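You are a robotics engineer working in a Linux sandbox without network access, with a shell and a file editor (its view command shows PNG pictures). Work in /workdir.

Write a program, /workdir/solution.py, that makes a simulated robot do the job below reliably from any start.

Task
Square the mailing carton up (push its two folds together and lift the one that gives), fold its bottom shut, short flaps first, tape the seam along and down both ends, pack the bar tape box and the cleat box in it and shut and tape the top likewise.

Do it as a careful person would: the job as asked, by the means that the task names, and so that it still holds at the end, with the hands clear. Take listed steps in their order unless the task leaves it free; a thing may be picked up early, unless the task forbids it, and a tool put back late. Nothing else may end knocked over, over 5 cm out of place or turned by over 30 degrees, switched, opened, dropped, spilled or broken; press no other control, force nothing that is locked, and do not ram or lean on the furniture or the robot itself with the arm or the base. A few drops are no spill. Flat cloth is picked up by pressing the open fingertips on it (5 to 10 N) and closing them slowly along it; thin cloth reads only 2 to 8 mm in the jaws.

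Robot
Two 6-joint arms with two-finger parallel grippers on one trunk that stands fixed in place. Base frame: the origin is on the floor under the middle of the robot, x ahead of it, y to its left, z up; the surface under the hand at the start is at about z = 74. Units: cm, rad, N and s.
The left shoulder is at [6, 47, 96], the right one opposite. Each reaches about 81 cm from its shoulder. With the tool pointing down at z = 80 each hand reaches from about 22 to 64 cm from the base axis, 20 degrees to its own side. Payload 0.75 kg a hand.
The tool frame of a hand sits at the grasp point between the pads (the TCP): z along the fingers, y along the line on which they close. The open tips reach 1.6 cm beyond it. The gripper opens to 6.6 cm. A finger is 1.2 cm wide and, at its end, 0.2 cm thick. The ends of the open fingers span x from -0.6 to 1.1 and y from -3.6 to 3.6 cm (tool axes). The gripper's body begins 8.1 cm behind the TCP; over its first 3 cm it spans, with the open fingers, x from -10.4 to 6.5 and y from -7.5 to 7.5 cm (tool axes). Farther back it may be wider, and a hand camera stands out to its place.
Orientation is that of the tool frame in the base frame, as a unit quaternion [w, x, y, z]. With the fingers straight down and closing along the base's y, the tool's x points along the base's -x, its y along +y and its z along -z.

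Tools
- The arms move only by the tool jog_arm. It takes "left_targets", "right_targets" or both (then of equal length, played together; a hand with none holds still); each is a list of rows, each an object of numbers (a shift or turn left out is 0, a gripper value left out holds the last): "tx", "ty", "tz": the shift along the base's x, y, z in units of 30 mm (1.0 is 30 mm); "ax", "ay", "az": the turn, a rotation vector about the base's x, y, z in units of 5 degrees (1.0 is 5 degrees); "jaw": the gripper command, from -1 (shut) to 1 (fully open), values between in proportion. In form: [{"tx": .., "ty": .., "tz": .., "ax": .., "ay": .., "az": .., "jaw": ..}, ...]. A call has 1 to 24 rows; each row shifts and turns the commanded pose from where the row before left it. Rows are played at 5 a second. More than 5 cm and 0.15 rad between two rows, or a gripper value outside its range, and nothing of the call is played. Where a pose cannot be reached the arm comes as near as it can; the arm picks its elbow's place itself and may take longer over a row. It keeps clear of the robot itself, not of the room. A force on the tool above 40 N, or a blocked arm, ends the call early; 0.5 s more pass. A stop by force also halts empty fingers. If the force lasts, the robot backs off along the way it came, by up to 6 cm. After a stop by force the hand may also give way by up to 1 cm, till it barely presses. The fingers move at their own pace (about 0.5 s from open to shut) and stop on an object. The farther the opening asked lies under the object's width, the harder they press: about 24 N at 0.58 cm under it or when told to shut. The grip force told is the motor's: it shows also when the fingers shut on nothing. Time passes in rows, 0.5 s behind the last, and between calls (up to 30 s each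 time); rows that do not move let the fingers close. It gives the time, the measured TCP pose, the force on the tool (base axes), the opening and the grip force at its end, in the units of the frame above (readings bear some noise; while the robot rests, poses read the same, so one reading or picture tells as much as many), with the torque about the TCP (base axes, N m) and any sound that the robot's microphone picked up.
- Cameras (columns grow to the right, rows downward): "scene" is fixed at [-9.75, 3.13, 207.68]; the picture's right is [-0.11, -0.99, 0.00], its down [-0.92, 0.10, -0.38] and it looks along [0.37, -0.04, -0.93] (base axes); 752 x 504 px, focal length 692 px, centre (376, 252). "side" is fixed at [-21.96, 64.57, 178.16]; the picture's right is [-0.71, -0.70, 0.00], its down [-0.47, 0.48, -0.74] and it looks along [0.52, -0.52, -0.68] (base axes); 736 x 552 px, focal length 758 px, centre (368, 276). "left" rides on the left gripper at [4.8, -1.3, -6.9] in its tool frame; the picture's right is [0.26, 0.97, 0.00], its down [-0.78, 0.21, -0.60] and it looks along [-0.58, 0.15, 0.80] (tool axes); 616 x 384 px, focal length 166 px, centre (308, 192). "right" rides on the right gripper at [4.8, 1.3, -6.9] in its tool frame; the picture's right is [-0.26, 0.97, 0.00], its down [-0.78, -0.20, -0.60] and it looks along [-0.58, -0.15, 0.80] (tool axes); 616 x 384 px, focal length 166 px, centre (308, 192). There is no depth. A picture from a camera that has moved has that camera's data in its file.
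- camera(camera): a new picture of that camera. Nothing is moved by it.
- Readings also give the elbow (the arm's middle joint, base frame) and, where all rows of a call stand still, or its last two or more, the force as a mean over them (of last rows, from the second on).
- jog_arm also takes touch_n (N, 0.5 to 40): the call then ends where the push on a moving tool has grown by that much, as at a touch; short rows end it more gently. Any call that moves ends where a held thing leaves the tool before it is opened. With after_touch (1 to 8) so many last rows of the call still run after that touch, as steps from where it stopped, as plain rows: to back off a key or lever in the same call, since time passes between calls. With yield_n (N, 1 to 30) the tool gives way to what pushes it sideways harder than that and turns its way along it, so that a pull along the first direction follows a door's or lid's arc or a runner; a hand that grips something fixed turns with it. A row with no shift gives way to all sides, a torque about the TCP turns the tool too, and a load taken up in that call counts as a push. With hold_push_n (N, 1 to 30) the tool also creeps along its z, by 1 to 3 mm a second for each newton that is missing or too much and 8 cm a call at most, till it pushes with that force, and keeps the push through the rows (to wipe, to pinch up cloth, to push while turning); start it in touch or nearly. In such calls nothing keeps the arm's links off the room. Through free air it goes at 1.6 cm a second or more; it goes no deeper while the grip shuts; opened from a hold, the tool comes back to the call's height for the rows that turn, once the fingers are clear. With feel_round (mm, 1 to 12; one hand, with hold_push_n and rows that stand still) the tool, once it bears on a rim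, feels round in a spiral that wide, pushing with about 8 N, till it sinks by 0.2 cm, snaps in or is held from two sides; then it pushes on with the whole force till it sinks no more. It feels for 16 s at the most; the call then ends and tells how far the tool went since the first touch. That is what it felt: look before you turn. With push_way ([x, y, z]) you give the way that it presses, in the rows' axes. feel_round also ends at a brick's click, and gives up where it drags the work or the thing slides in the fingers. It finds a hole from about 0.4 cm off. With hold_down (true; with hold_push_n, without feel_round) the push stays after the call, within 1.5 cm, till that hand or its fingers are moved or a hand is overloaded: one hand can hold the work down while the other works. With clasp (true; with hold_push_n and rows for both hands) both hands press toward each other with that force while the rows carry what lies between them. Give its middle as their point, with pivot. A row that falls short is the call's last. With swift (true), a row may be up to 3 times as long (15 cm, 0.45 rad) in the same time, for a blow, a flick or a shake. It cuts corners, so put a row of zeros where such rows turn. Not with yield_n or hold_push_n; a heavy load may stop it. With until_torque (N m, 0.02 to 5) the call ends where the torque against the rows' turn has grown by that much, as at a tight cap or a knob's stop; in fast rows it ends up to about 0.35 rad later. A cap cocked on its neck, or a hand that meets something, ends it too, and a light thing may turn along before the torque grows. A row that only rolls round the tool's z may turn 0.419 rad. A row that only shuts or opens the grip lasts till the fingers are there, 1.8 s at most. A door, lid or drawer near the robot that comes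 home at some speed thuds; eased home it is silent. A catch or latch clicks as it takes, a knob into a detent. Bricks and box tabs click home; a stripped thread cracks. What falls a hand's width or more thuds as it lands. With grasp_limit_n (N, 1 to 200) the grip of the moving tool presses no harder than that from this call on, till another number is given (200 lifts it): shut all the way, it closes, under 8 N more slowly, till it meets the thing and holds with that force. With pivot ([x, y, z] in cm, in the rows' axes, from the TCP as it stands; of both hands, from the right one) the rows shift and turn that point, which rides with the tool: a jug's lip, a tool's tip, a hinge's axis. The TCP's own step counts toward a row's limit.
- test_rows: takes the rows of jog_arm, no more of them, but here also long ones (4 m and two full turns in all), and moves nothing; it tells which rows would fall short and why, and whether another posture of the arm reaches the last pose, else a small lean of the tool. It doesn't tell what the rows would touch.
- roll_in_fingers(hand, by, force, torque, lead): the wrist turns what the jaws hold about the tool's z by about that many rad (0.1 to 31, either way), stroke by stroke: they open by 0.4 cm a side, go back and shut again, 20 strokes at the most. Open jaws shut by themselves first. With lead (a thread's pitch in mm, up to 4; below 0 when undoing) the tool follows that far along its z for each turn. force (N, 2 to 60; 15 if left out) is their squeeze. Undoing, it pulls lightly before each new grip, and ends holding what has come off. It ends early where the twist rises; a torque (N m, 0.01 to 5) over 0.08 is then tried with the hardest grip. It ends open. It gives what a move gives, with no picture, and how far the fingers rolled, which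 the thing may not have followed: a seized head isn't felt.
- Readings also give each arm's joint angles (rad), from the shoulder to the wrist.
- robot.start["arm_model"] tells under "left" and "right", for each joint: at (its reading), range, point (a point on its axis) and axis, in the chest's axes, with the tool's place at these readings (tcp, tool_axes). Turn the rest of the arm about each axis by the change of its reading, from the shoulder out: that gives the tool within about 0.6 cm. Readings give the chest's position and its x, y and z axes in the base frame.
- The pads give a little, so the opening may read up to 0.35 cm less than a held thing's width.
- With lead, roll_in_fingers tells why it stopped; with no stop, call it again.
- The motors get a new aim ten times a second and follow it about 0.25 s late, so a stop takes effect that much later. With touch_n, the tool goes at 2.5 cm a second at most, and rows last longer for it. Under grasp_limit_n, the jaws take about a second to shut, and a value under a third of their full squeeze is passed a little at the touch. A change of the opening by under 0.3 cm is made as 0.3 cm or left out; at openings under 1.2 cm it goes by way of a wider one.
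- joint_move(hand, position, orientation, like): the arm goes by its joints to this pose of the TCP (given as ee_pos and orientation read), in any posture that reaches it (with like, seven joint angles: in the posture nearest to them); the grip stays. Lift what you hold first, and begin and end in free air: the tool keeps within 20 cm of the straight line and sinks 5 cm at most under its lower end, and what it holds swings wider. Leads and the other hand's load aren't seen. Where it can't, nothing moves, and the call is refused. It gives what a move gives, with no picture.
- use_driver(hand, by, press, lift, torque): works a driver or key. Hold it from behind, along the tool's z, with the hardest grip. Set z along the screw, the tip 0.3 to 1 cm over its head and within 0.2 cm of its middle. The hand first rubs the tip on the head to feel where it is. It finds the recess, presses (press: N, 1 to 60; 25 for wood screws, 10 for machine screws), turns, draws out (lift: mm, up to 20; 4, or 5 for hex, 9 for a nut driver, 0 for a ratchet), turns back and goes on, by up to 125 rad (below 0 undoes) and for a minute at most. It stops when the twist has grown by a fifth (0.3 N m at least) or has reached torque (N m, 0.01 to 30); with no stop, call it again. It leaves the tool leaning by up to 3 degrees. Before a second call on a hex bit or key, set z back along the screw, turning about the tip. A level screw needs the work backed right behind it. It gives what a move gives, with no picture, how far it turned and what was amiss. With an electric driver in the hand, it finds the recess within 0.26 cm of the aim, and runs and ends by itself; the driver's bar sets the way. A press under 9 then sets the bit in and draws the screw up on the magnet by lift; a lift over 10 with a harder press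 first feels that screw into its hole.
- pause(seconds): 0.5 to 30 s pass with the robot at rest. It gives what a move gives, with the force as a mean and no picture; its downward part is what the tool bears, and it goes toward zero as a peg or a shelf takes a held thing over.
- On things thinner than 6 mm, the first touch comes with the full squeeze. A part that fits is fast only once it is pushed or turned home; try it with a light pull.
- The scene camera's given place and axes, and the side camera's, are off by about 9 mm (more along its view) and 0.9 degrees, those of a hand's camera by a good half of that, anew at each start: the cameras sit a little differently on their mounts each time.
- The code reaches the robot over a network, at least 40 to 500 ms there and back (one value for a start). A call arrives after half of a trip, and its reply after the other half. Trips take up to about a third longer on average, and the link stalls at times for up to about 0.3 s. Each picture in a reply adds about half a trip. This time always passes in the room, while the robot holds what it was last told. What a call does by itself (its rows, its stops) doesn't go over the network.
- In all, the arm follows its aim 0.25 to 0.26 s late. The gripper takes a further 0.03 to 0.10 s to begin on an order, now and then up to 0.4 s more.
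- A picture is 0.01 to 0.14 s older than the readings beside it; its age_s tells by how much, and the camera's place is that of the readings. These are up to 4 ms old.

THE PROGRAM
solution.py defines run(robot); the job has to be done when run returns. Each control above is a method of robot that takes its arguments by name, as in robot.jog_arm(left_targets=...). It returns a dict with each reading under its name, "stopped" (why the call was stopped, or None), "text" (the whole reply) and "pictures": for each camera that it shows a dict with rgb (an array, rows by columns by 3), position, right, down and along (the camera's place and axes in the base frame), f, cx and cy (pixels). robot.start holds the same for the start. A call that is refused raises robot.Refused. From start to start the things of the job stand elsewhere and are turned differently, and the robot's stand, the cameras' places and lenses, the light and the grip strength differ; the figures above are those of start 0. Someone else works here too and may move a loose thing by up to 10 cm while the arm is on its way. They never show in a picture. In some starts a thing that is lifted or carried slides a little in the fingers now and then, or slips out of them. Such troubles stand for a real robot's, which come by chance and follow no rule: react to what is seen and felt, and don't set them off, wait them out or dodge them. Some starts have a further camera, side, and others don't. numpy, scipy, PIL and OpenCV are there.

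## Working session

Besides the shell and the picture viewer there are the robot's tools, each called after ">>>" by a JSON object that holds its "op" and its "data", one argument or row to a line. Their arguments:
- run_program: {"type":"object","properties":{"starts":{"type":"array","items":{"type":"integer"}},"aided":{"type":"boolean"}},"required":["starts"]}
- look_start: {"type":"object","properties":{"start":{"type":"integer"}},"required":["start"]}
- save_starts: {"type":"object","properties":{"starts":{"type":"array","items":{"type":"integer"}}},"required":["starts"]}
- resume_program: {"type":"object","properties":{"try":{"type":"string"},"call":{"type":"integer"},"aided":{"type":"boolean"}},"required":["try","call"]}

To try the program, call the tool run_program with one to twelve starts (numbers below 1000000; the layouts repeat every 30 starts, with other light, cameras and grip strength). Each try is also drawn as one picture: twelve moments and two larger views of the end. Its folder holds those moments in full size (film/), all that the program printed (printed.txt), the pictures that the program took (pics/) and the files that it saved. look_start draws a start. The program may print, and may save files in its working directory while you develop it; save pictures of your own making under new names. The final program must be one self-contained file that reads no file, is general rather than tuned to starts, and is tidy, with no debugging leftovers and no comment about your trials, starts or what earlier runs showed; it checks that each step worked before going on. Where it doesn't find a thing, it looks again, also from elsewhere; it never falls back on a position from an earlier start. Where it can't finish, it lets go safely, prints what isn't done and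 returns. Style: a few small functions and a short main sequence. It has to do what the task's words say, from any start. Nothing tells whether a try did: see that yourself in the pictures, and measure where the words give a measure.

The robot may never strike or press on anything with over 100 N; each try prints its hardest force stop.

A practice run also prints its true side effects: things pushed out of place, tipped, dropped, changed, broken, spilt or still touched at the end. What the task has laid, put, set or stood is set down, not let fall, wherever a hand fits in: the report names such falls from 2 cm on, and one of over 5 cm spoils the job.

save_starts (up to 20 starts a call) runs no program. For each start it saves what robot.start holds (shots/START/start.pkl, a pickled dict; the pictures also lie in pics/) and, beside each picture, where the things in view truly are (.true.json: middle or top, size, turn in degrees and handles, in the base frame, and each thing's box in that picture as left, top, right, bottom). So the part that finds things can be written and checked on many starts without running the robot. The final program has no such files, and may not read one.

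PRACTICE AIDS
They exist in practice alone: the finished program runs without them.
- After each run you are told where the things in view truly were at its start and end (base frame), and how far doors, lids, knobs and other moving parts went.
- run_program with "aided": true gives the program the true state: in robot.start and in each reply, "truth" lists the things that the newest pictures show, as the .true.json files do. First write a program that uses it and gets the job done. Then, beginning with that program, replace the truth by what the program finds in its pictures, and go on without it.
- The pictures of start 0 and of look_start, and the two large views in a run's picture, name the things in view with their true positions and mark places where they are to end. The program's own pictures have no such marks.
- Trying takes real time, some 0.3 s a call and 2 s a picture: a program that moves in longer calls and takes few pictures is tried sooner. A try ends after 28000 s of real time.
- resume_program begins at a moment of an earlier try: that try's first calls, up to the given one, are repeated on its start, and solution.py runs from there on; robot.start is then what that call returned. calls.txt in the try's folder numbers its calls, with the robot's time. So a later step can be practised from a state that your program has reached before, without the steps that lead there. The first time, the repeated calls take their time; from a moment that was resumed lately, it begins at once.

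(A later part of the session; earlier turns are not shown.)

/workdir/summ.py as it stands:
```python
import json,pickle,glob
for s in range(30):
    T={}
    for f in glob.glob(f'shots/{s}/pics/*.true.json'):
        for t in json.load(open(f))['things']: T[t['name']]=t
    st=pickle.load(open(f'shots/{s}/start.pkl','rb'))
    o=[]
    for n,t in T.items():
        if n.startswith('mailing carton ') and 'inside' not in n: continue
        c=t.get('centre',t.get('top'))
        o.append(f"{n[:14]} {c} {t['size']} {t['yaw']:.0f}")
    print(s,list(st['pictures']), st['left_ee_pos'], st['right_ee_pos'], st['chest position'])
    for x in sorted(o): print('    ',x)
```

View /workdir/m.png

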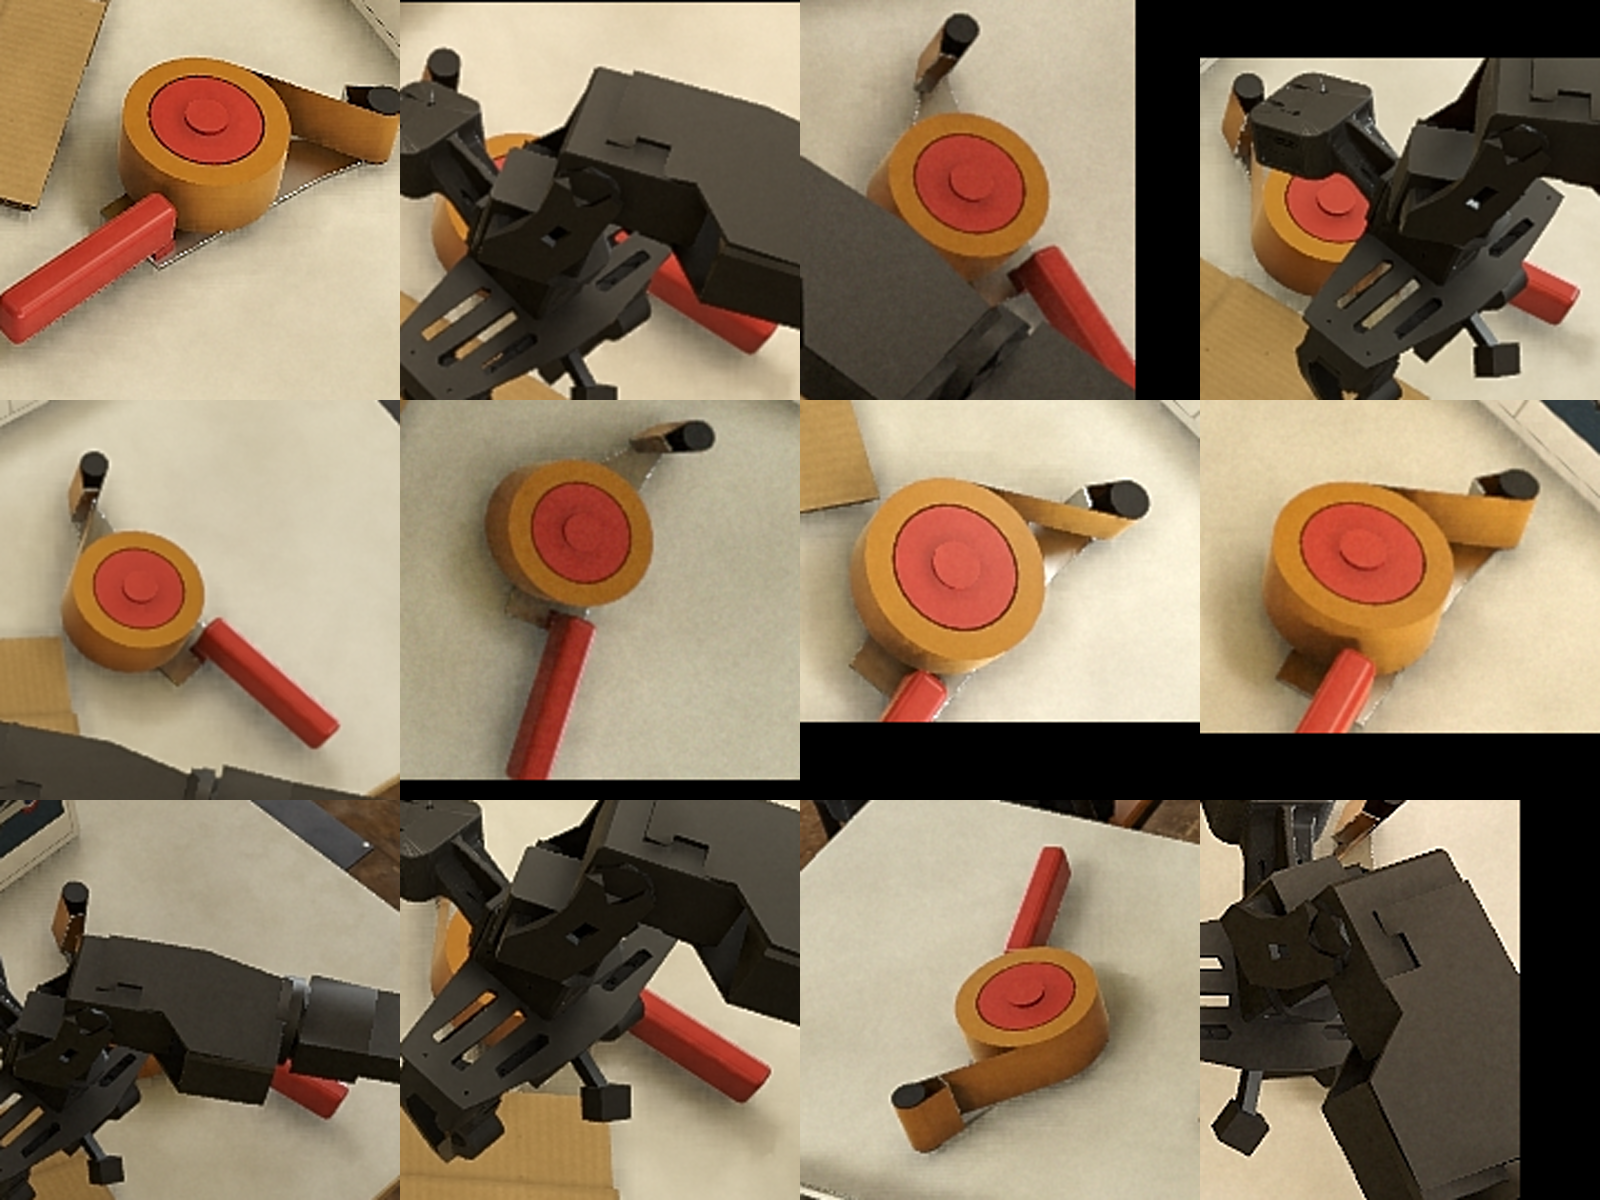

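View /workdir/m2.png

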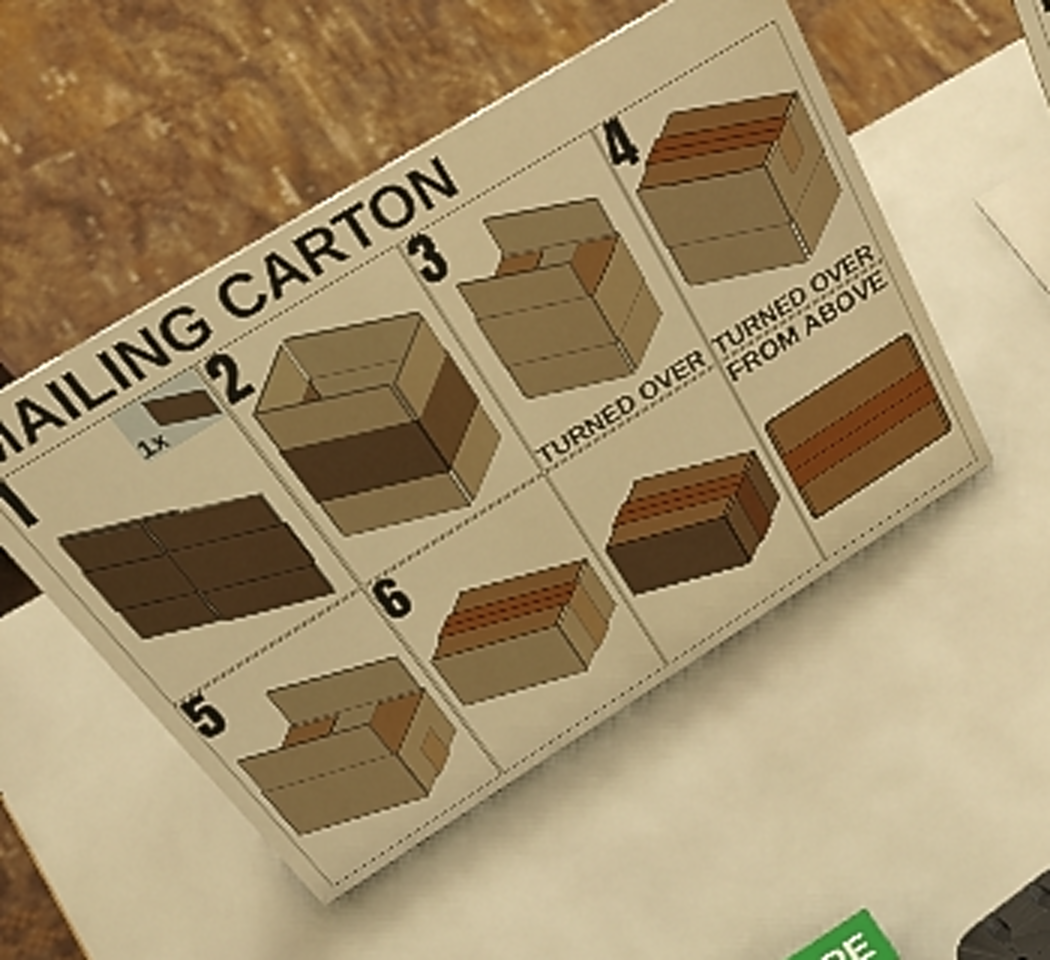

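```bash
cd /workdir; cat > solution.py <<'E'
import numpy as np, os, time, sys
from scipy.spatial.transform import Rotation as Rot
def run(robot):
    print(os.getcwd(), os.listdir('.'), os.path.exists('/workdir/summ.py'), sys.version)
    print([a for a in dir(robot) if not a.startswith('_')])
    print(robot.start.keys())
    t=time.time()
    r=robot.jog_arm(right_targets=[{'ty':-1.0}]*5)
    print(time.time()-t, r.keys(), list(r['pictures'])); print(r['text'])
    for i in range(3):
        t=time.time()
        r=robot.jog_arm(right_targets=[{'ty':0.0}]*3)
        print(time.time()-t,r['time_s'], r['right_ee_pos'],r['right_orientation'],r['right_force'])
    for i in range(6):
        t=time.time()
        r=robot.jog_arm(right_targets=[{'tz':-0.1}])
        print(time.time()-t,r['time_s'], r['right_ee_pos'],r['right_orientation'],r['right_force'])
    r=robot.jog_arm(right_targets=[{'tz':-1.0}]*3)
    print(r['time_s'], r['right_ee_pos'],r['right_orientation'],r['right_force'])
    t=time.time()
    r=robot.camera(camera='right')
    print(time.time()-t, r.keys(), r['text'])
    r=robot.test_rows(right_targets=[{'tx':20.0}])
    print(r)
    r=robot.pause(seconds=0.5); print(r.keys(), r['text'])
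    print(r.get('truth'))
E
```

```text
(no output)
```

>>> {"op": "run_program", "data": {
  "starts": [0],
  "aided": true
}}

```text
start 0: the program ran to its end; ended at 17 s after 14 calls; force stops 0; side effects: none; picture: runs/003_start0/film.png
truly, at the start (base frame, cm): mailing carton middle [41.3, -16.9, 74.2], turned -82.0 degrees; bar tape box middle [52.0, 17.0, 76.5], turned -90.0 degrees; mailing carton inside top [36.9, -17.6, 81.3], turned -82.0 degrees; cleat box middle [36.8, 11.1, 75.5], turned -38.0 degrees; mailing carton back wall middle [43.4, -30.7, 75.1], turned to 178.0 degrees (shut 90.0, open 0.0); mailing carton back top flap middle [52.0, -29.5, 75.1], turned to 0.0 degrees (shut 90.0, open 0.0); mailing carton back bottom flap middle [34.9, -32.0, 75.1], turned to 0.0 degrees (shut 90.0, open 0.0); red tape gun middle [47.2, -49.8, 76.9], turned 15.0 degrees; mailing carton front top flap middle [49.9, -15.6, 74.2], turned to 0.0 degrees (shut 90.0, open 0.0); mailing carton left wall middle [40.9, -13.9, 74.8], turned to 2.0 degrees (shut 90.0, open 0.0); mailing carton left top flap middle [49.1, -12.7, 74.8], turned to 0.0 degrees (shut 90.0, open 0.0); mailing carton front bottom flap middle [32.8, -18.2, 74.2], turned to 0.0 degrees (shut 90.0, open 0.0); mailing carton left bottom flap middle [32.8, -15.1, 74.8], turned to 0.0 degrees (shut 90.0, open 0.0); derailleur leaflet middle [78.9, -38.0, 87.3], turned -90.0 degrees
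truly, at the end (base frame, cm): mailing carton middle [41.3, -16.9, 74.2], turned -82.0 degrees; bar tape box middle [52.0, 17.0, 76.5], turned -90.0 degrees; mailing carton inside top [36.9, -17.6, 81.3], turned -82.0 degrees; cleat box middle [36.8, 11.1, 75.5], turned -38.0 degrees; red tape gun middle [47.2, -49.8, 76.9], turned 15.0 degrees; mailing carton right wall middle [43.9, -33.7, 74.4], turned to 2.0 degrees (shut 90.0, open 0.0); mailing carton back wall middle [43.4, -30.7, 75.1], turned to 178.0 degrees (shut 90.0, open 0.0); mailing carton right bottom flap middle [35.7, -34.9, 74.4], turned to -0.0 degrees (shut 90.0, open 0.0); mailing carton back top flap middle [52.0, -29.5, 75.1], turned to 0.0 degrees (shut 90.0, open 0.0); mailing carton back bottom flap middle [34.9, -32.0, 75.1], turned to 0.0 degrees (shut 90.0, open 0.0); derailleur leaflet middle [78.9, -38.0, 87.3], turned -90.0 degrees; mailing carton front top flap middle [49.9, -15.6, 74.2], turned to 0.0 degrees (shut 90.0, open 0.0); mailing carton front bottom flap middle [32.8, -18.2, 74.2], turned to 0.0 degrees (shut 90.0, open 0.0); mailing carton left wall middle [40.9, -13.9, 74.8], turned to 2.0 degrees (shut 90.0, open 0.0); mailing carton left top flap middle [49.1, -12.7, 74.8], turned to 0.0 degrees (shut 90.0, open 0.0); mailing carton left bottom flap middle [32.8, -15.1, 74.8], turned to 0.0 degrees (shut 90.0, open 0.0)
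truly, parts that move: mailing carton back wall turns from 90 (shut) to 0 (open) degrees: 178 at the start, 178 to 178 on the way, 178 at the end; mailing carton back top flap turns from 90 (shut) to 0 (open) degrees: 0 at the start, 0 to 0 on the way, 0 at the end; mailing carton back bottom flap turns from 90 (shut) to 0 (open) degrees: 0 at the start, 0 to 0 on the way, 0 at the end; mailing carton front top flap turns from 90 (shut) to 0 (open) degrees: 0 at the start, 0 to 0 on the way, 0 at the end; mailing carton left wall turns from 90 (shut) to 0 (open) degrees: 2 at the start, 2 to 2 on the way, 2 at the end; mailing carton left top flap turns from 90 (shut) to 0 (open) degrees: 0 at the start, 0 to 0 on the way, 0 at the end; mailing carton front bottom flap turns from 90 (shut) to 0 (open) degrees: 0 at the start, 0 to 0 on the way, 0 at the end; mailing carton left bottom flap turns from 90 (shut) to 0 (open) degrees: 0 at the start, 0 to 0 on the way, 0 at the end
, 3.0], 'yaw': -38.0, 'tilt': 0, 'foot_top_z': [74.0, 77.0]}, {'name': 'red tape gun', 'centre': [47.2, -49.8, 76.9], 'size': [30.7, 12.5, 5.8], 'yaw': 15.0, 'tilt': 0, 'foot_top_z': [74.0, 79.8], 'handles': [[38.6, -53.9, 76.9]]}, {'name': 'mailing carton right wall', 'centre': [43.9, -33.7, 74.4], 'moves': 'turns', 'axis': [-0.99, -0.15, 0.0], 'pivot': [42.8, -26.8, 74.3], 'now': 2.0, 'shut_open': [90.0, 0.0]}, {'name': 'mailing carton back wall', 'centre': [43.4, -30.7, 75.1], 'moves': 'turns', 'axis': [-0.99, -0.15, 0.0], 'pivot': [44.9, -40.6, 74.9], 'now': 178.0, 'shut_open': [90.0, 0.0]}, {'name': 'mailing carton right bottom flap', 'centre': [35.7, -34.9, 74.4], 'handles': [[32.7, -33.1, 74.3]], 'moves': 'turns', 'axis': [-0.15, 0.99, -0.03], 'pivot': [39.2, -34.4, 74.4], 'now': -0.0, 'shut_open':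 [90.0, 0.0]}, {'name': 'mailing carton back top flap', 'centre': [52.0, -29.5, 75.1], 'handles': [[54.7, -29.1, 75.1]], 'moves': 'turns', 'axis': [-0.15, 0.99, 0.0], 'pivot': [48.4, -30.0, 75.1], 'now': 0.0, 'shut_open': [90.0, 0.0]}, {'name': 'mailing carton back bottom flap', 'centre': [34.9, -32.0, 75.1], 'handles': [[32.7, -35.6, 75.1]], 'moves': 'turns', 'axis': [0.15, -0.99, 0.0], 'pivot': [38.4, -31.5, 75.1], 'now': 0.0, 'shut_open': [90.0, 0.0]}, {'name': 'derailleur leaflet', 'centre': [78.9, -38.0, 87.3], 'size': [42.0, 19.3, 26.5], 'yaw': -90.0, 'tilt': 0, 'foot_top_z': [74.0, 100.5]}, {'name': 'mailing carton front top flap', 'centre': [49.9, -15.6, 74.2], 'handles': [[52.6, -15.2, 74.2]], 'moves': 'turns', 'axis': [0.15, -0.99, 0.0], 'pivot': [46.4, -16.2, 74.2], 'now': 0.0, 'shut_open': [90.0, 0.0]}, {'name': 'mailing carton front bottom flap', 'centre': [32.8, -18.2, 74.2], 'handles': [[29.6, -15.4, 74.2]], 'moves': 'turns', 'axis': [-0.15, 0.99, 0.0], 'pivot': [36.3, -17.6, 74.2], 'now': 0.0, 'shut_open': [90.0, 0.0]}, {'name': 'mailing carton left wall', 'centre': [40.9, -13.9, 74.8], 'moves': 'turns', 'axis': [-0.99, -0.15, 0.0], 'pivot': [41.9, -20.8, 74.9], 'now': 2.0, 'shut_open': [90.0, 0.0]}, {'name': 'mailing carton left top flap', 'centre': [49.1, -12.7, 74.8], 'handles': [[51.8, -12.3, 74.8]], 'moves': 'turns', 'axis': [-0.15, 0.99, -0.03], 'pivot': [45.5, -13.2, 74.8], 'now': 0.0, 'shut_open': [90.0, 0.0]}, {'name': 'mailing carton left bottom flap', 'centre': [32.8, -15.1, 74.8], 'handles': [[30.4, -17.8, 74.9]], 'moves': 'turns', 'axis': [0.15, -0.99, 0.03], 'pivot': [36.3, -14.6, 74.8], 'now': 0.0, 'shut_open': [90.0, 0.0]}]
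```

```bash
cd /workdir; ls -R runs/003_start0 | head -50; cut -c1-700 runs/003_start0/printed.txt; cat runs/003_start0/calls.txt | cut -c1-200
```

```text
runs/003_start0:
calls.txt
film
film.png
pics
printed.txt
solution.py

runs/003_start0/film:
00_0s.png
01_0s.png
02_6s.png
03_6s.png
04_6s.png
05_6s.png
06_12s.png
07_12s.png
08_12s.png
09_12s.png
10_17s.png
11_17s.png

runs/003_start0/pics:
000_left.json
000_left.png
000_right.json
000_right.png
000_scene.json
000_scene.png
000_side.json
000_side.png
014_right.json
014_right.png
/workdir/runs/003_start0 ['.link', 'solution.py', 'printed.txt', 'pics'] True 3.13.15 (main, Aug  5 2026, 12:25:43) [GCC 15.3.0]
['Refused', 'start']
dict_keys(['stopped', 'text', 'time_s', 'left_ee_pos', 'left_orientation', 'left_force', 'left_wrist_torque', 'left_grip_width', 'left_finger_force', 'left_joint angles', 'left_elbow', 'right_ee_pos', 'right_orientation', 'right_force', 'right_wrist_torque', 'right_grip_width', 'right_finger_force', 'right_joint angles', 'right_elbow', 'chest position', 'chest axes', 'truth', 'pictures', 'arm_model'])
1.1291584968566895 dict_keys(['stopped', 'text', 'time_s', 'left_ee_pos', 'left_orientation', 'left_force', 'left_wrist_torque', 'left_grip_width', 'left_finger_force', 'left_joint angles', 'left_elbow', 'right_ee_pos', 'right_orientation', 'right_force', 'right_wrist_torque', 'right_grip_width', 'right_finger_force', 'right_joint angles', 'right_elbow', "right joints allow a turn about the tool's z of", 'chest position', 'chest axes', 'truth', 'pictures']) []
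time_s: 1.8
left_ee_pos: [27.85, 8.19, 107.09]
left_orientation: [-0.003, 0.001, 1.0, 0.01]
left_force: [0.8, 0.0, 1.4]
left_wrist_torque: [0.02, 0.11, -0.06]
left_grip_width: 6.61
left_finger_force: 0.1
left_joint angles: [1.059, 0.326, 0.0, 1.093, -0.002, 1.744, 1.056]
left_elbow: [13.5, 33.7, 122.48]
right_ee_pos: [46.83, -48.22, 100.62]
right_orientation: [-0.016, 0.002, 1.0, 0.001]
right_force: [9.9, 0.3, 1.4]
right_wrist_torque: [0.05, 0.1, -0.13]
right_grip_width: 6.61
right_finger_force: 0.2
right_joint angles: [-0.03, 0.197, 0.0, 1.497, 0.0, 1.478, -0.026]
right_elbow: [17.7, -47.3, 124.28]
right joints allow a turn about the tool's z of: [2.967, -2.967]
chest position: [0.01, 0.01, 96.01]
chest axes: [[1.0, 0.0, 0.0], [0.0, 1.0, 0.0], [0.0, 0.0, 1.0]]
0.8704328536987305 3.2 [46.81, -48.22, 100.62] [-0.016, 0.001, 1.0, 0.001] [7.1, 0.2, 0.4]
0.8253464698791504 4.7 [46.8, -48.23, 100.63] [-0.016, 0.001, 1.0, 0.001] [8.0, -0.1, 1.1]
0.8395113945007324 6.2 [46.79, -48.23, 100.64] [-0.015, 0.001, 1.0, 0.0] [7.5, 0.9, 0.7]
0.8159849643707275 7.3 [46.87, -48.23, 100.6] [-0.013, 0.001, 1.0, 0.0] [8.2, -0.9, 1.2]
0.646975040435791 8.5 [46.87, -48.22, 100.34] [-0.012, 0.001, 1.0, 0.0] [6.9, 0.6, 1.1]
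0.5988831520080566 9.5 [46.84, -48.24, 100.06] [-0.011, 0.001, 1.0, 0.0] [7.3, 0.0, 2.1]
0.6188910007476807 10.6 [46.83, -48.22, 99.82] [-0.011, 0.001, 1.0, 0.0] [7.0, -0.3, 0.7]
0.6145439147949219 11.7 [46.77, -48.22, 99.58] [-0.011, 0.001, 1.0, 0.0] [7.5, 0.0, 2.5]
0.7713677883148193 12.8 [46.74, -48.24, 99.3] [-0.011, 0.001, 1.0, 0.0] [6.2, -0.6, 2.5]
14.2 [46.71, -48.24, 91.02] [-0.005, 0.001, 1.0, 0.0] [0.7, -0.9, 2.8]
0.546424150466919 dict_keys(['stopped', 'text', 'taken', 'truth', 'pictures']) taken
{'stopped': None, 'text': 'right hand would fall short: row 1 (row 1: the arm is stretched; short by 42.0 cm and 0.0 rad; no clear posture reaches the last pose from here)', 'right hand would fall short': 'row 1 (row 1: the arm is stretched; short by 42.0 cm and 0.0 rad; no clear posture reaches the last pose from here)', 'truth': [{'name': 'mailing carton', 'centre': [41.3, -16.9, 74.2], 'size': [20.0, 10.1, 0.4], 'yaw': -82.0, 'tilt': 0, 'foot_top_z': [74.0, 74.3]}, {'name': 'bar tape box', 'centre': [52.0, 17.0, 76.5], 'size': [11.0, 5.2, 5.0], 'yaw': -90.0, 'tilt': 0, 'foot_top_z': [74.0, 79.0]}, {'name': 'mailing carton inside', 'top': [36.9, -17.6, 81.3], 'size': [18.8, 12.8], 'yaw': -
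dict_keys(['stopped', 'text', 'time_s', 'left_ee_pos', 'left_orientation', 'left_force', 'left_mean force', 'left_wrist_torque', 'left_grip_width', 'left_finger_force', 'left_joint angles', 'left_elbow', 'right_ee_pos', 'right_orientation', 'right_force', 'right_mean force', 'right_wrist_torque', 'right_grip_width', 'right_finger_force', 'right_joint angles', 'right_elbow', 'chest position', 'chest axes', 'truth', 'pictures']) time_s: 16.5
left_ee_pos: [27.83, 8.17, 107.07]
left_orientation: [-0.003, 0.002, 1.0, 0.01]
left_force: [0.4, 0.0, -0.2]
left_mean force: [0.15, -0.65, 0.57]
left_wrist_torque: [0.04, 0.03, -0.05]
left_grip_width: 6.61
left_finger_force: 0.0
left_joint angles: [1.059, 0.326, 0.0, 1.093, -0.002, 1.742, 1.056]
left_elbow: [13.5, 33.7, 122.48]
right_ee_pos: [46.66, -48.24, 90.86]
right_orientation: [-0.005, 0.001, 1.0, 0.0]
right_force: [0.5, -0.9, 3.0]
right_mean force: [1.51, -0.4, 2.71]
right_wrist_torque: [0.04, 0.05, -0.01]
right_grip_width: 6.61
right_finger_force: 0.0
right_joint angles: [-0.03, 0.267, 0.0, 1.735, 0.0, 1.152, -0.03]
right_elbow: [19.6, -47.39, 123.39]
chest position: [0.01, 0.01, 96.01]
chest axes: [[1.0, 0.0, 0.0], [0.0, 1.0, 0.0], [0.0, 0.0, 1.0]]
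[{'name': 'mailing carton', 'centre': [41.3, -16.9, 74.2], 'size': [20.0, 10.1, 0.4], 'yaw': -82.0, 'tilt': 0, 'foot_top_z': [74.0, 74.3]}, {'name': 'bar tape box', 'centre': [52.0, 17.0, 76.5], 'size': [11.0, 5.2, 5.0], 'yaw': -90.0, 'tilt': 0, 'foot_top_z': [74.0, 79.0]}, {'name': 'mailing carton inside', 'top': [36.9, -17.6, 81.3], 'size': [18.8, 12.8], 'yaw': -82.0}, {'name': 'cleat box', 'centre': [36.8, 11.1, 75.5], 'size': [9.5, 4.8, 3.0], 'yaw': -38.0, 'tilt': 0, 'foot_top_z': [74.0, 77.0]}, {'name': 'red tape gun', 'centre': [47.2, -49.8, 76.9], 'size': [30.7, 12.5, 5.8], 'yaw': 15.0, 'tilt': 0, 'foot_top_z': [74.0, 79.8], 'handles': [[38.6, -53.9, 76.9]]}, {'name': 'mailing carton 
1 1.8 s jog_arm
2 3.2 s jog_arm
3 4.7 s jog_arm
4 6.2 s jog_arm
5 7.3 s jog_arm
6 8.5 s jog_arm
7 9.5 s jog_arm
8 10.6 s jog_arm
9 11.7 s jog_arm
10 12.8 s jog_arm
11 14.2 s jog_arm
12 14.6 s camera
13 15.1 s test_rows
14 16.5 s pause
```

```bash
cd /workdir; mkdir -p dev
cat > dev/lib.py <<'E'
import numpy as np, pickle, os
from scipy.spatial.transform import Rotation as Rot
np.set_printoptions(precision=2,suppress=True,linewidth=200)
A=np.array
def unit(v): v=A(v,float); return v/np.linalg.norm(v)
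def rv(v): return Rot.from_rotvec(v).as_matrix()
def rx(d): return rv([np.radians(d),0,0])
def ry(d): return rv([0,np.radians(d),0])
def rz(d): return rv([0,0,np.radians(d)])
def logr(R): return Rot.from_matrix(R).as_rotvec()
def quat2R(q): return Rot.from_quat([q[1],q[2],q[3],q[0]]).as_matrix()
def R2quat(R): q=Rot.from_matrix(R).as_quat(); return [float(q[3]),*map(float,q[:3])]
DOWN=np.diag([-1.,1,-1])
def frame(z,y):
    z=unit(z); y=unit(A(y,float)-z*np.dot(y,z)); return np.column_stack([np.cross(y,z),y,z])
def aim(az,tilt,roll=0):
    "fingers lean from straight down by tilt towards azimuth az; roll about own z"
    return rz(az)@ry(-tilt)@DOWN@rz(roll)
JI=[0,1,3,4,5,6]
class Kin:
    def __init__(s,m,chest=(0,0,96)):
        s.at=A(m['at'])[JI]; s.rng=A(m['range'])[JI]; s.pt=A(m['point'])[JI]+chest; s.ax=A(m['axis'])[JI]
        s.ax/=np.linalg.norm(s.ax,axis=1)[:,None]
        s.tcp=A(m['tcp'])+chest; s.R0=Rot.from_matrix(A(m['tool_axes']).T).as_matrix()
    def fk(s,q,full=False):
        R=np.eye(3); t=np.zeros(3); P=[];X=[]
        Rs=Rot.from_rotvec(s.ax*(A(q)-s.at)[:,None]).as_matrix()
        for i in range(6):
            P.append(R@s.pt[i]+t); X.append(R@s.ax[i])
            t=t+R@(s.pt[i]-Rs[i]@s.pt[i]); R=R@Rs[i]
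        p=R@s.tcp+t
        return (p,R@s.R0,A(P),A(X)) if full else (p,R@s.R0)
    def jac(s,q):
        p,R,P,X=s.fk(q,True); return np.vstack([np.cross(X,p-P).T,X.T])
    def ik(s,p,R,q0,n=60):
        q=A(q0,float)
        for _ in range(n):
            p1,R1,P,X=s.fk(q,True)
            e=np.r_[p-p1,20*logr(R@R1.T)]
            if np.linalg.norm(e)<0.02: break
            J=np.vstack([np.cross(X,p1-P).T,20*X.T])
            d=np.linalg.solve(J.T@J+1.0*np.eye(6),J.T@e)
            q=np.clip(q+d*min(1,0.3/np.abs(d).max()),s.rng[:,0],s.rng[:,1])
        return q,np.linalg.norm(e)
class Bot:
    def __init__(s,robot):
        s.rb=robot; s.r=robot.start; s.log=[]
        s.cmd={h:s.pose(h) for h in('left','right')}
        s.truth={}; s.note(s.r); s.n=0
    def note(s,r):
        for t in r.get('truth') or []: s.truth[t['name']]=t
    def pose(s,h): return A(s.r[h+'_ee_pos'],float),quat2R(s.r[h+'_orientation'])
    def q(s,h): return A(s.r[h+'_joint angles'])[JI]
    def took(s,r):
        s.note(r); s.n+=1
        if 'time_s' in r: s.r=r
        s.log.append({k:v for k,v in r.items() if k not in('pictures',)}|{'cmd':dict(s.cmd)})
        return r
    def pic(s,c):
        return s.took(s.rb.camera(camera=c))['pictures'][c]
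    def pause(s,t=0.5): return s.took(s.rb.pause(seconds=t))
    def show(s,h,tag=''):
        p,R=s.pose(h); c,C=s.cmd[h]; r=s.r
        print(f"{tag} #{s.n} t{r['time_s']} {h[0]} p{p} d{p-c} dr{np.degrees(logr(R@C.T))} F{A(r.get(h+'_mean force',r[h+'_force']))} T{A(r[h+'_wrist_torque'])} w{r[h+'_grip_width']} g{r[h+'_finger_force']}",r['stopped'] or '', r.get('sound',''))
    def go(s,left=None,right=None,step=3.0,turn=0.12,rest=0,**kw):
        "left/right: (p,R[,jaw]) or list of these; equal list lengths"
        W={h:(w if isinstance(w,list) else [w]) for h,w in(('left',left),('right',right)) if w is not None}
        n=max(map(len,W.values())); rows={h:[] for h in W}; poses={h:[] for h in W}
        cur={h:s.cmd[h] for h in W}
        for i in range(n):
            seg={}
            for h,w in W.items():
                t=w[min(i,len(w)-1)]; p0,R0=cur[h]
                p=p0 if t[0] is None else A(t[0],float); R=R0 if t[1] is None else t[1]
                seg[h]=(p-p0,logr(R@R0.T),t[2] if len(t)>2 else None)
            k=max(1,*[int(np.ceil(max(np.linalg.norm(d)/step,np.linalg.norm(w)/turn)-1e-6)) for d,w,_ in seg.values()])
            for h,(d,w,j) in seg.items():
                for _ in range(k):
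                    row=dict(zip(('tx','ty','tz','ax','ay','az'),map(float,np.r_[d/k/3,np.degrees(w/k)/5])))
                    if j is not None: row['jaw']=float(j)
                    cur[h]=(cur[h][0]+d/k,rv(w/k)@cur[h][1]); rows[h].append(row); poses[h].append(cur[h])
        for h in W:
            rows[h]+=[{'tx':0.0}]*rest; poses[h]+=[cur[h]]*rest
        N=len(next(iter(rows.values())))
        for a in range(0,N,24):
            r=s.rb.jog_arm(**{h+'_targets':rows[h][a:a+24] for h in W},**kw)
            for h in W: s.cmd[h]=poses[h][min(a+24,N)-1]
            s.took(r)
            if r['stopped']:
                for h in W: s.cmd[h]=s.pose(h)
                print('STOP',r['stopped']); break
        return r
    def jaw(s,h,v,**kw): return s.go(**{h:(None,None,v)},**kw)
    def by(s,h,d,**kw): return s.go(**{h:(s.cmd[h][0]+d,None)},**kw)
    def save(s): pickle.dump(s.log,open('log.pkl','wb'))
    def T(s,n):
        for k,t in s.truth.items():
            if k==n or k=='mailing carton '+n: return t
def wid(w): return w/3.3-1
E
cat > solution.py <<'E'
import sys; sys.path.insert(0,'/workdir/dev')
from lib import *
def run(robot):
    b=Bot(robot)
    g=b.T('red tape gun'); c=A(g['centre']); h=A(g['handles'][0])
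    b.go(left=([35,45,105],DOWN),right=([50,-52,92],DOWN)); b.show('left'); b.show('right')
    b.pic('right')
    b.go(right=([60,-46,86],DOWN)); b.show('right'); b.pic('right')
    b.go(right=([57,-49,84],aim(50,30,50))); b.show('right'); b.pic('right')
    b.go(right=([35,-56,92],DOWN)); b.show('right'); b.pic('right')
    b.go(right=([30,-75,105],DOWN)); b.pic('scene'); b.pic('side')
    b.save()
E
```

```text
(no output)
```

>>> {"op": "run_program", "data": {
  "starts": [0],
  "aided": true
}}

```text
start 0: the program ran to its end; ended at 16 s after 11 calls; force stops 0; side effects: none; picture: runs/004_start0/film.png
truly, at the start (base frame, cm): mailing carton middle [41.3, -16.9, 74.2], turned -82.0 degrees; bar tape box middle [52.0, 17.0, 76.5], turned -90.0 degrees; mailing carton inside top [36.9, -17.6, 81.3], turned -82.0 degrees; cleat box middle [36.8, 11.1, 75.5], turned -38.0 degrees; mailing carton back wall middle [43.4, -30.7, 75.1], turned to 178.0 degrees (shut 90.0, open 0.0); mailing carton back top flap middle [52.0, -29.5, 75.1], turned to 0.0 degrees (shut 90.0, open 0.0); mailing carton back bottom flap middle [34.9, -32.0, 75.1], turned to 0.0 degrees (shut 90.0, open 0.0); red tape gun middle [47.2, -49.8, 76.9], turned 15.0 degrees; mailing carton front top flap middle [49.9, -15.6, 74.2], turned to 0.0 degrees (shut 90.0, open 0.0); mailing carton left wall middle [40.9, -13.9, 74.8], turned to 2.0 degrees (shut 90.0, open 0.0); mailing carton left top flap middle [49.1, -12.7, 74.8], turned to 0.0 degrees (shut 90.0, open 0.0); mailing carton front bottom flap middle [32.8, -18.2, 74.2], turned to 0.0 degrees (shut 90.0, open 0.0); mailing carton left bottom flap middle [32.8, -15.1, 74.8], turned to 0.0 degrees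 (shut 90.0, open 0.0); derailleur leaflet middle [78.9, -38.0, 87.3], turned -90.0 degrees
truly, at the end (base frame, cm): mailing carton middle [41.3, -16.9, 74.2], turned -82.0 degrees; bar tape box middle [52.0, 17.0, 76.5], turned -90.0 degrees; mailing carton inside top [36.9, -17.6, 81.3], turned -82.0 degrees; cleat box middle [36.8, 11.1, 75.5], turned -38.0 degrees; red tape gun middle [47.2, -49.8, 76.9], turned 15.0 degrees
truly, parts that move: mailing carton back wall turns from 90 (shut) to 0 (open) degrees: 178 at the start, 178 to 178 on the way, 178 at the end; mailing carton back top flap turns from 90 (shut) to 0 (open) degrees: 0 at the start, 0 to 0 on the way, 0 at the end; mailing carton back bottom flap turns from 90 (shut) to 0 (open) degrees: 0 at the start, 0 to 0 on the way, 0 at the end; mailing carton front top flap turns from 90 (shut) to 0 (open) degrees: 0 at the start, 0 to 0 on the way, 0 at the end; mailing carton left wall turns from 90 (shut) to 0 (open) degrees: 2 at the start, 2 to 2 on the way, 2 at the end; mailing carton left top flap turns from 90 (shut) to 0 (open) degrees: 0 at the start, 0 to 0 on the way, 0 at the end; mailing carton front bottom flap turns from 90 (shut) to 0 (open) degrees: 0 at the start, 0 to 0 on the way, 0 at the end; mailing carton left bottom flap turns from 90 (shut) to 0 (open) degrees: 0 at the start, 0 to 0 on the way, 0 at the end
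 #1 t3.4 l p[ 34.91  44.96 105.52] d[-0.09 -0.04  0.52] dr[-0.8   0.46  0.34] F[ 2.4 -0.5  1.8] T[0.09 0.1  0.05] w6.61 g0.1  
 #1 t3.4 r p[ 49.7  -51.89  92.17] d[-0.3   0.11  0.17] dr[0.46 0.   0.11] F[-7.7  1.2  0.2] T[-0.08  0.11 -0.07] w6.61 g0.2  
 #3 t5.8 r p[ 59.49 -46.17  85.91] d[-0.51 -0.17 -0.09] dr[0.46 0.34 0.23] F[-13.2  -0.3  -0.6] T[ 0.05 -0.05  0.09] w6.61 g0.0  
 #5 t8.3 r p[ 56.68 -48.86  83.09] d[-0.32  0.14 -0.91] dr[ 0.69  1.   -0.03] F[10.8 -1.9 -3.6] T[-0.03  0.11  0.06] w6.61 g0.0  
 #7 t11.5 r p[ 35.02 -55.77  91.94] d[ 0.02  0.23 -0.06] dr[ 1.26 -0.46  0.34] F[ 6.8 -1.2  0.2] T[ 0.04 -0.05  0.03] w6.61 g0.0
```

```bash
cd /workdir; cat > dev/mm.py <<'E'
#!/usr/bin/env python3
"mm.py out scale cols files... (file may be name:x0,y0,x1,y1)"
import sys,cv2,numpy as np
out,sc,cols=sys.argv[1],float(sys.argv[2]),int(sys.argv[3]); ims=[]
for f in sys.argv[4:]:
    n,*c=f.split(':'); im=cv2.imread(n)
    if c: x0,y0,x1,y1=map(int,c[0].split(',')); im=im[y0:y1,x0:x1]
    im=cv2.resize(im,None,fx=sc,fy=sc,interpolation=cv2.INTER_CUBIC if sc>1 else cv2.INTER_AREA)
    cv2.putText(im,n.split('/')[-1][:-4],(3,14),0,0.5,(0,255,255),1); ims.append(im)
H=max(i.shape[0] for i in ims); W=max(i.shape[1] for i in ims)
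ims=[cv2.copyMakeBorder(i,0,H-i.shape[0],0,W-i.shape[1],0) for i in ims]
while len(ims)%cols: ims.append(np.zeros_like(ims[0]))
cv2.imwrite(out,np.vstack([np.hstack(ims[i:i+cols]) for i in range(0,len(ims),cols)]))
E
chmod +x dev/mm.py; ls runs/004_start0/pics runs/004_start0/film; cd runs/004_start0/pics; ../../../dev/mm.py /workdir/m.png 1.3 2 00[2468]_right.png
```

```text
runs/004_start0/film:
00_0s.png
01_0s.png
02_6s.png
03_6s.png
04_6s.png
05_11s.png
06_11s.png
07_15s.png
08_15s.png
09_15s.png
10_16s.png
11_16s.png

runs/004_start0/pics:
000_left.json
000_left.png
000_right.json
000_right.png
000_scene.json
000_scene.png
000_side.json
000_side.png
002_right.json
002_right.png
005_right.json
005_right.png
007_right.json
007_right.png
010_right.json
010_right.png
012_scene.json
012_scene.png
013_side.json
013_side.png
```

View /workdir/m.png

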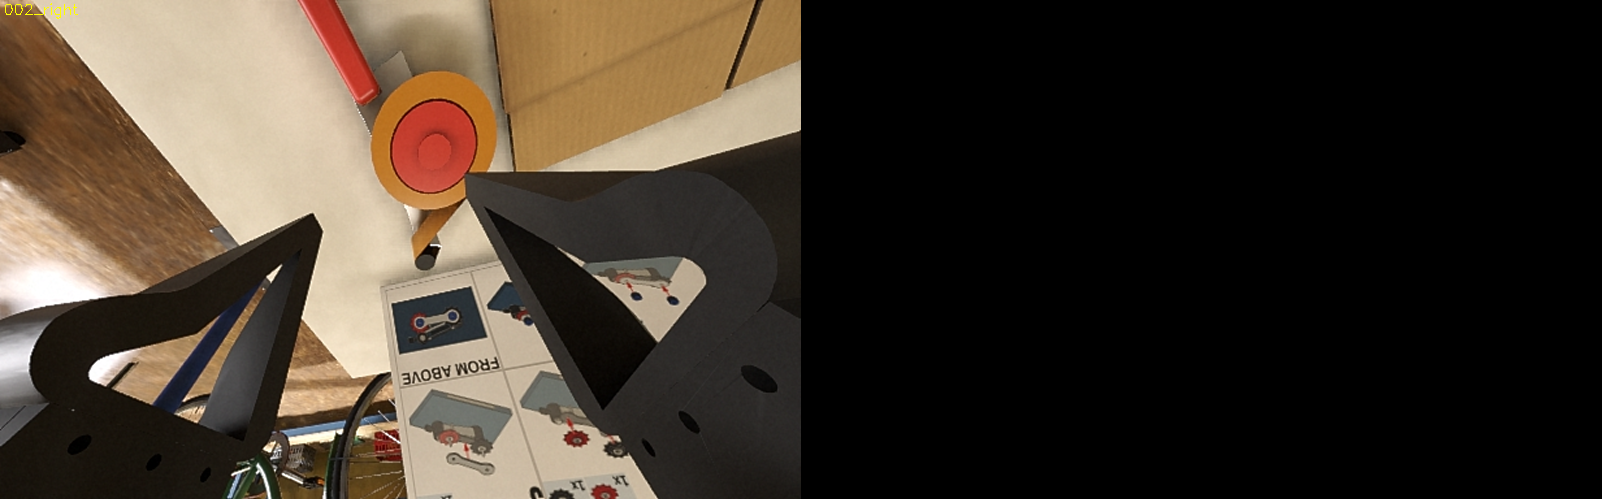

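```bash
cd /workdir/runs/004_start0/pics; cat ../calls.txt; ../../../dev/mm.py /workdir/m.png 3 2 005_right.png:180,60,440,260 007_right.png:180,60,440,260 012_scene.png:500,110,720,300 013_side.png:400,130,620,280; python3 -c "
import cv2;print(cv2.imread('../film/05_11s.png').shape, cv2.imread('../film.png').shape)"
```

```text
1 3.4 s jog_arm
2 3.8 s camera
3 5.8 s jog_arm
4 6.2 s camera
5 8.3 s jog_arm
6 8.6 s camera
7 11.5 s jog_arm
8 11.8 s camera
9 14.5 s jog_arm
10 14.8 s camera
11 15.3 s camera
(400, 640, 3) (1000, 1280, 3)
```

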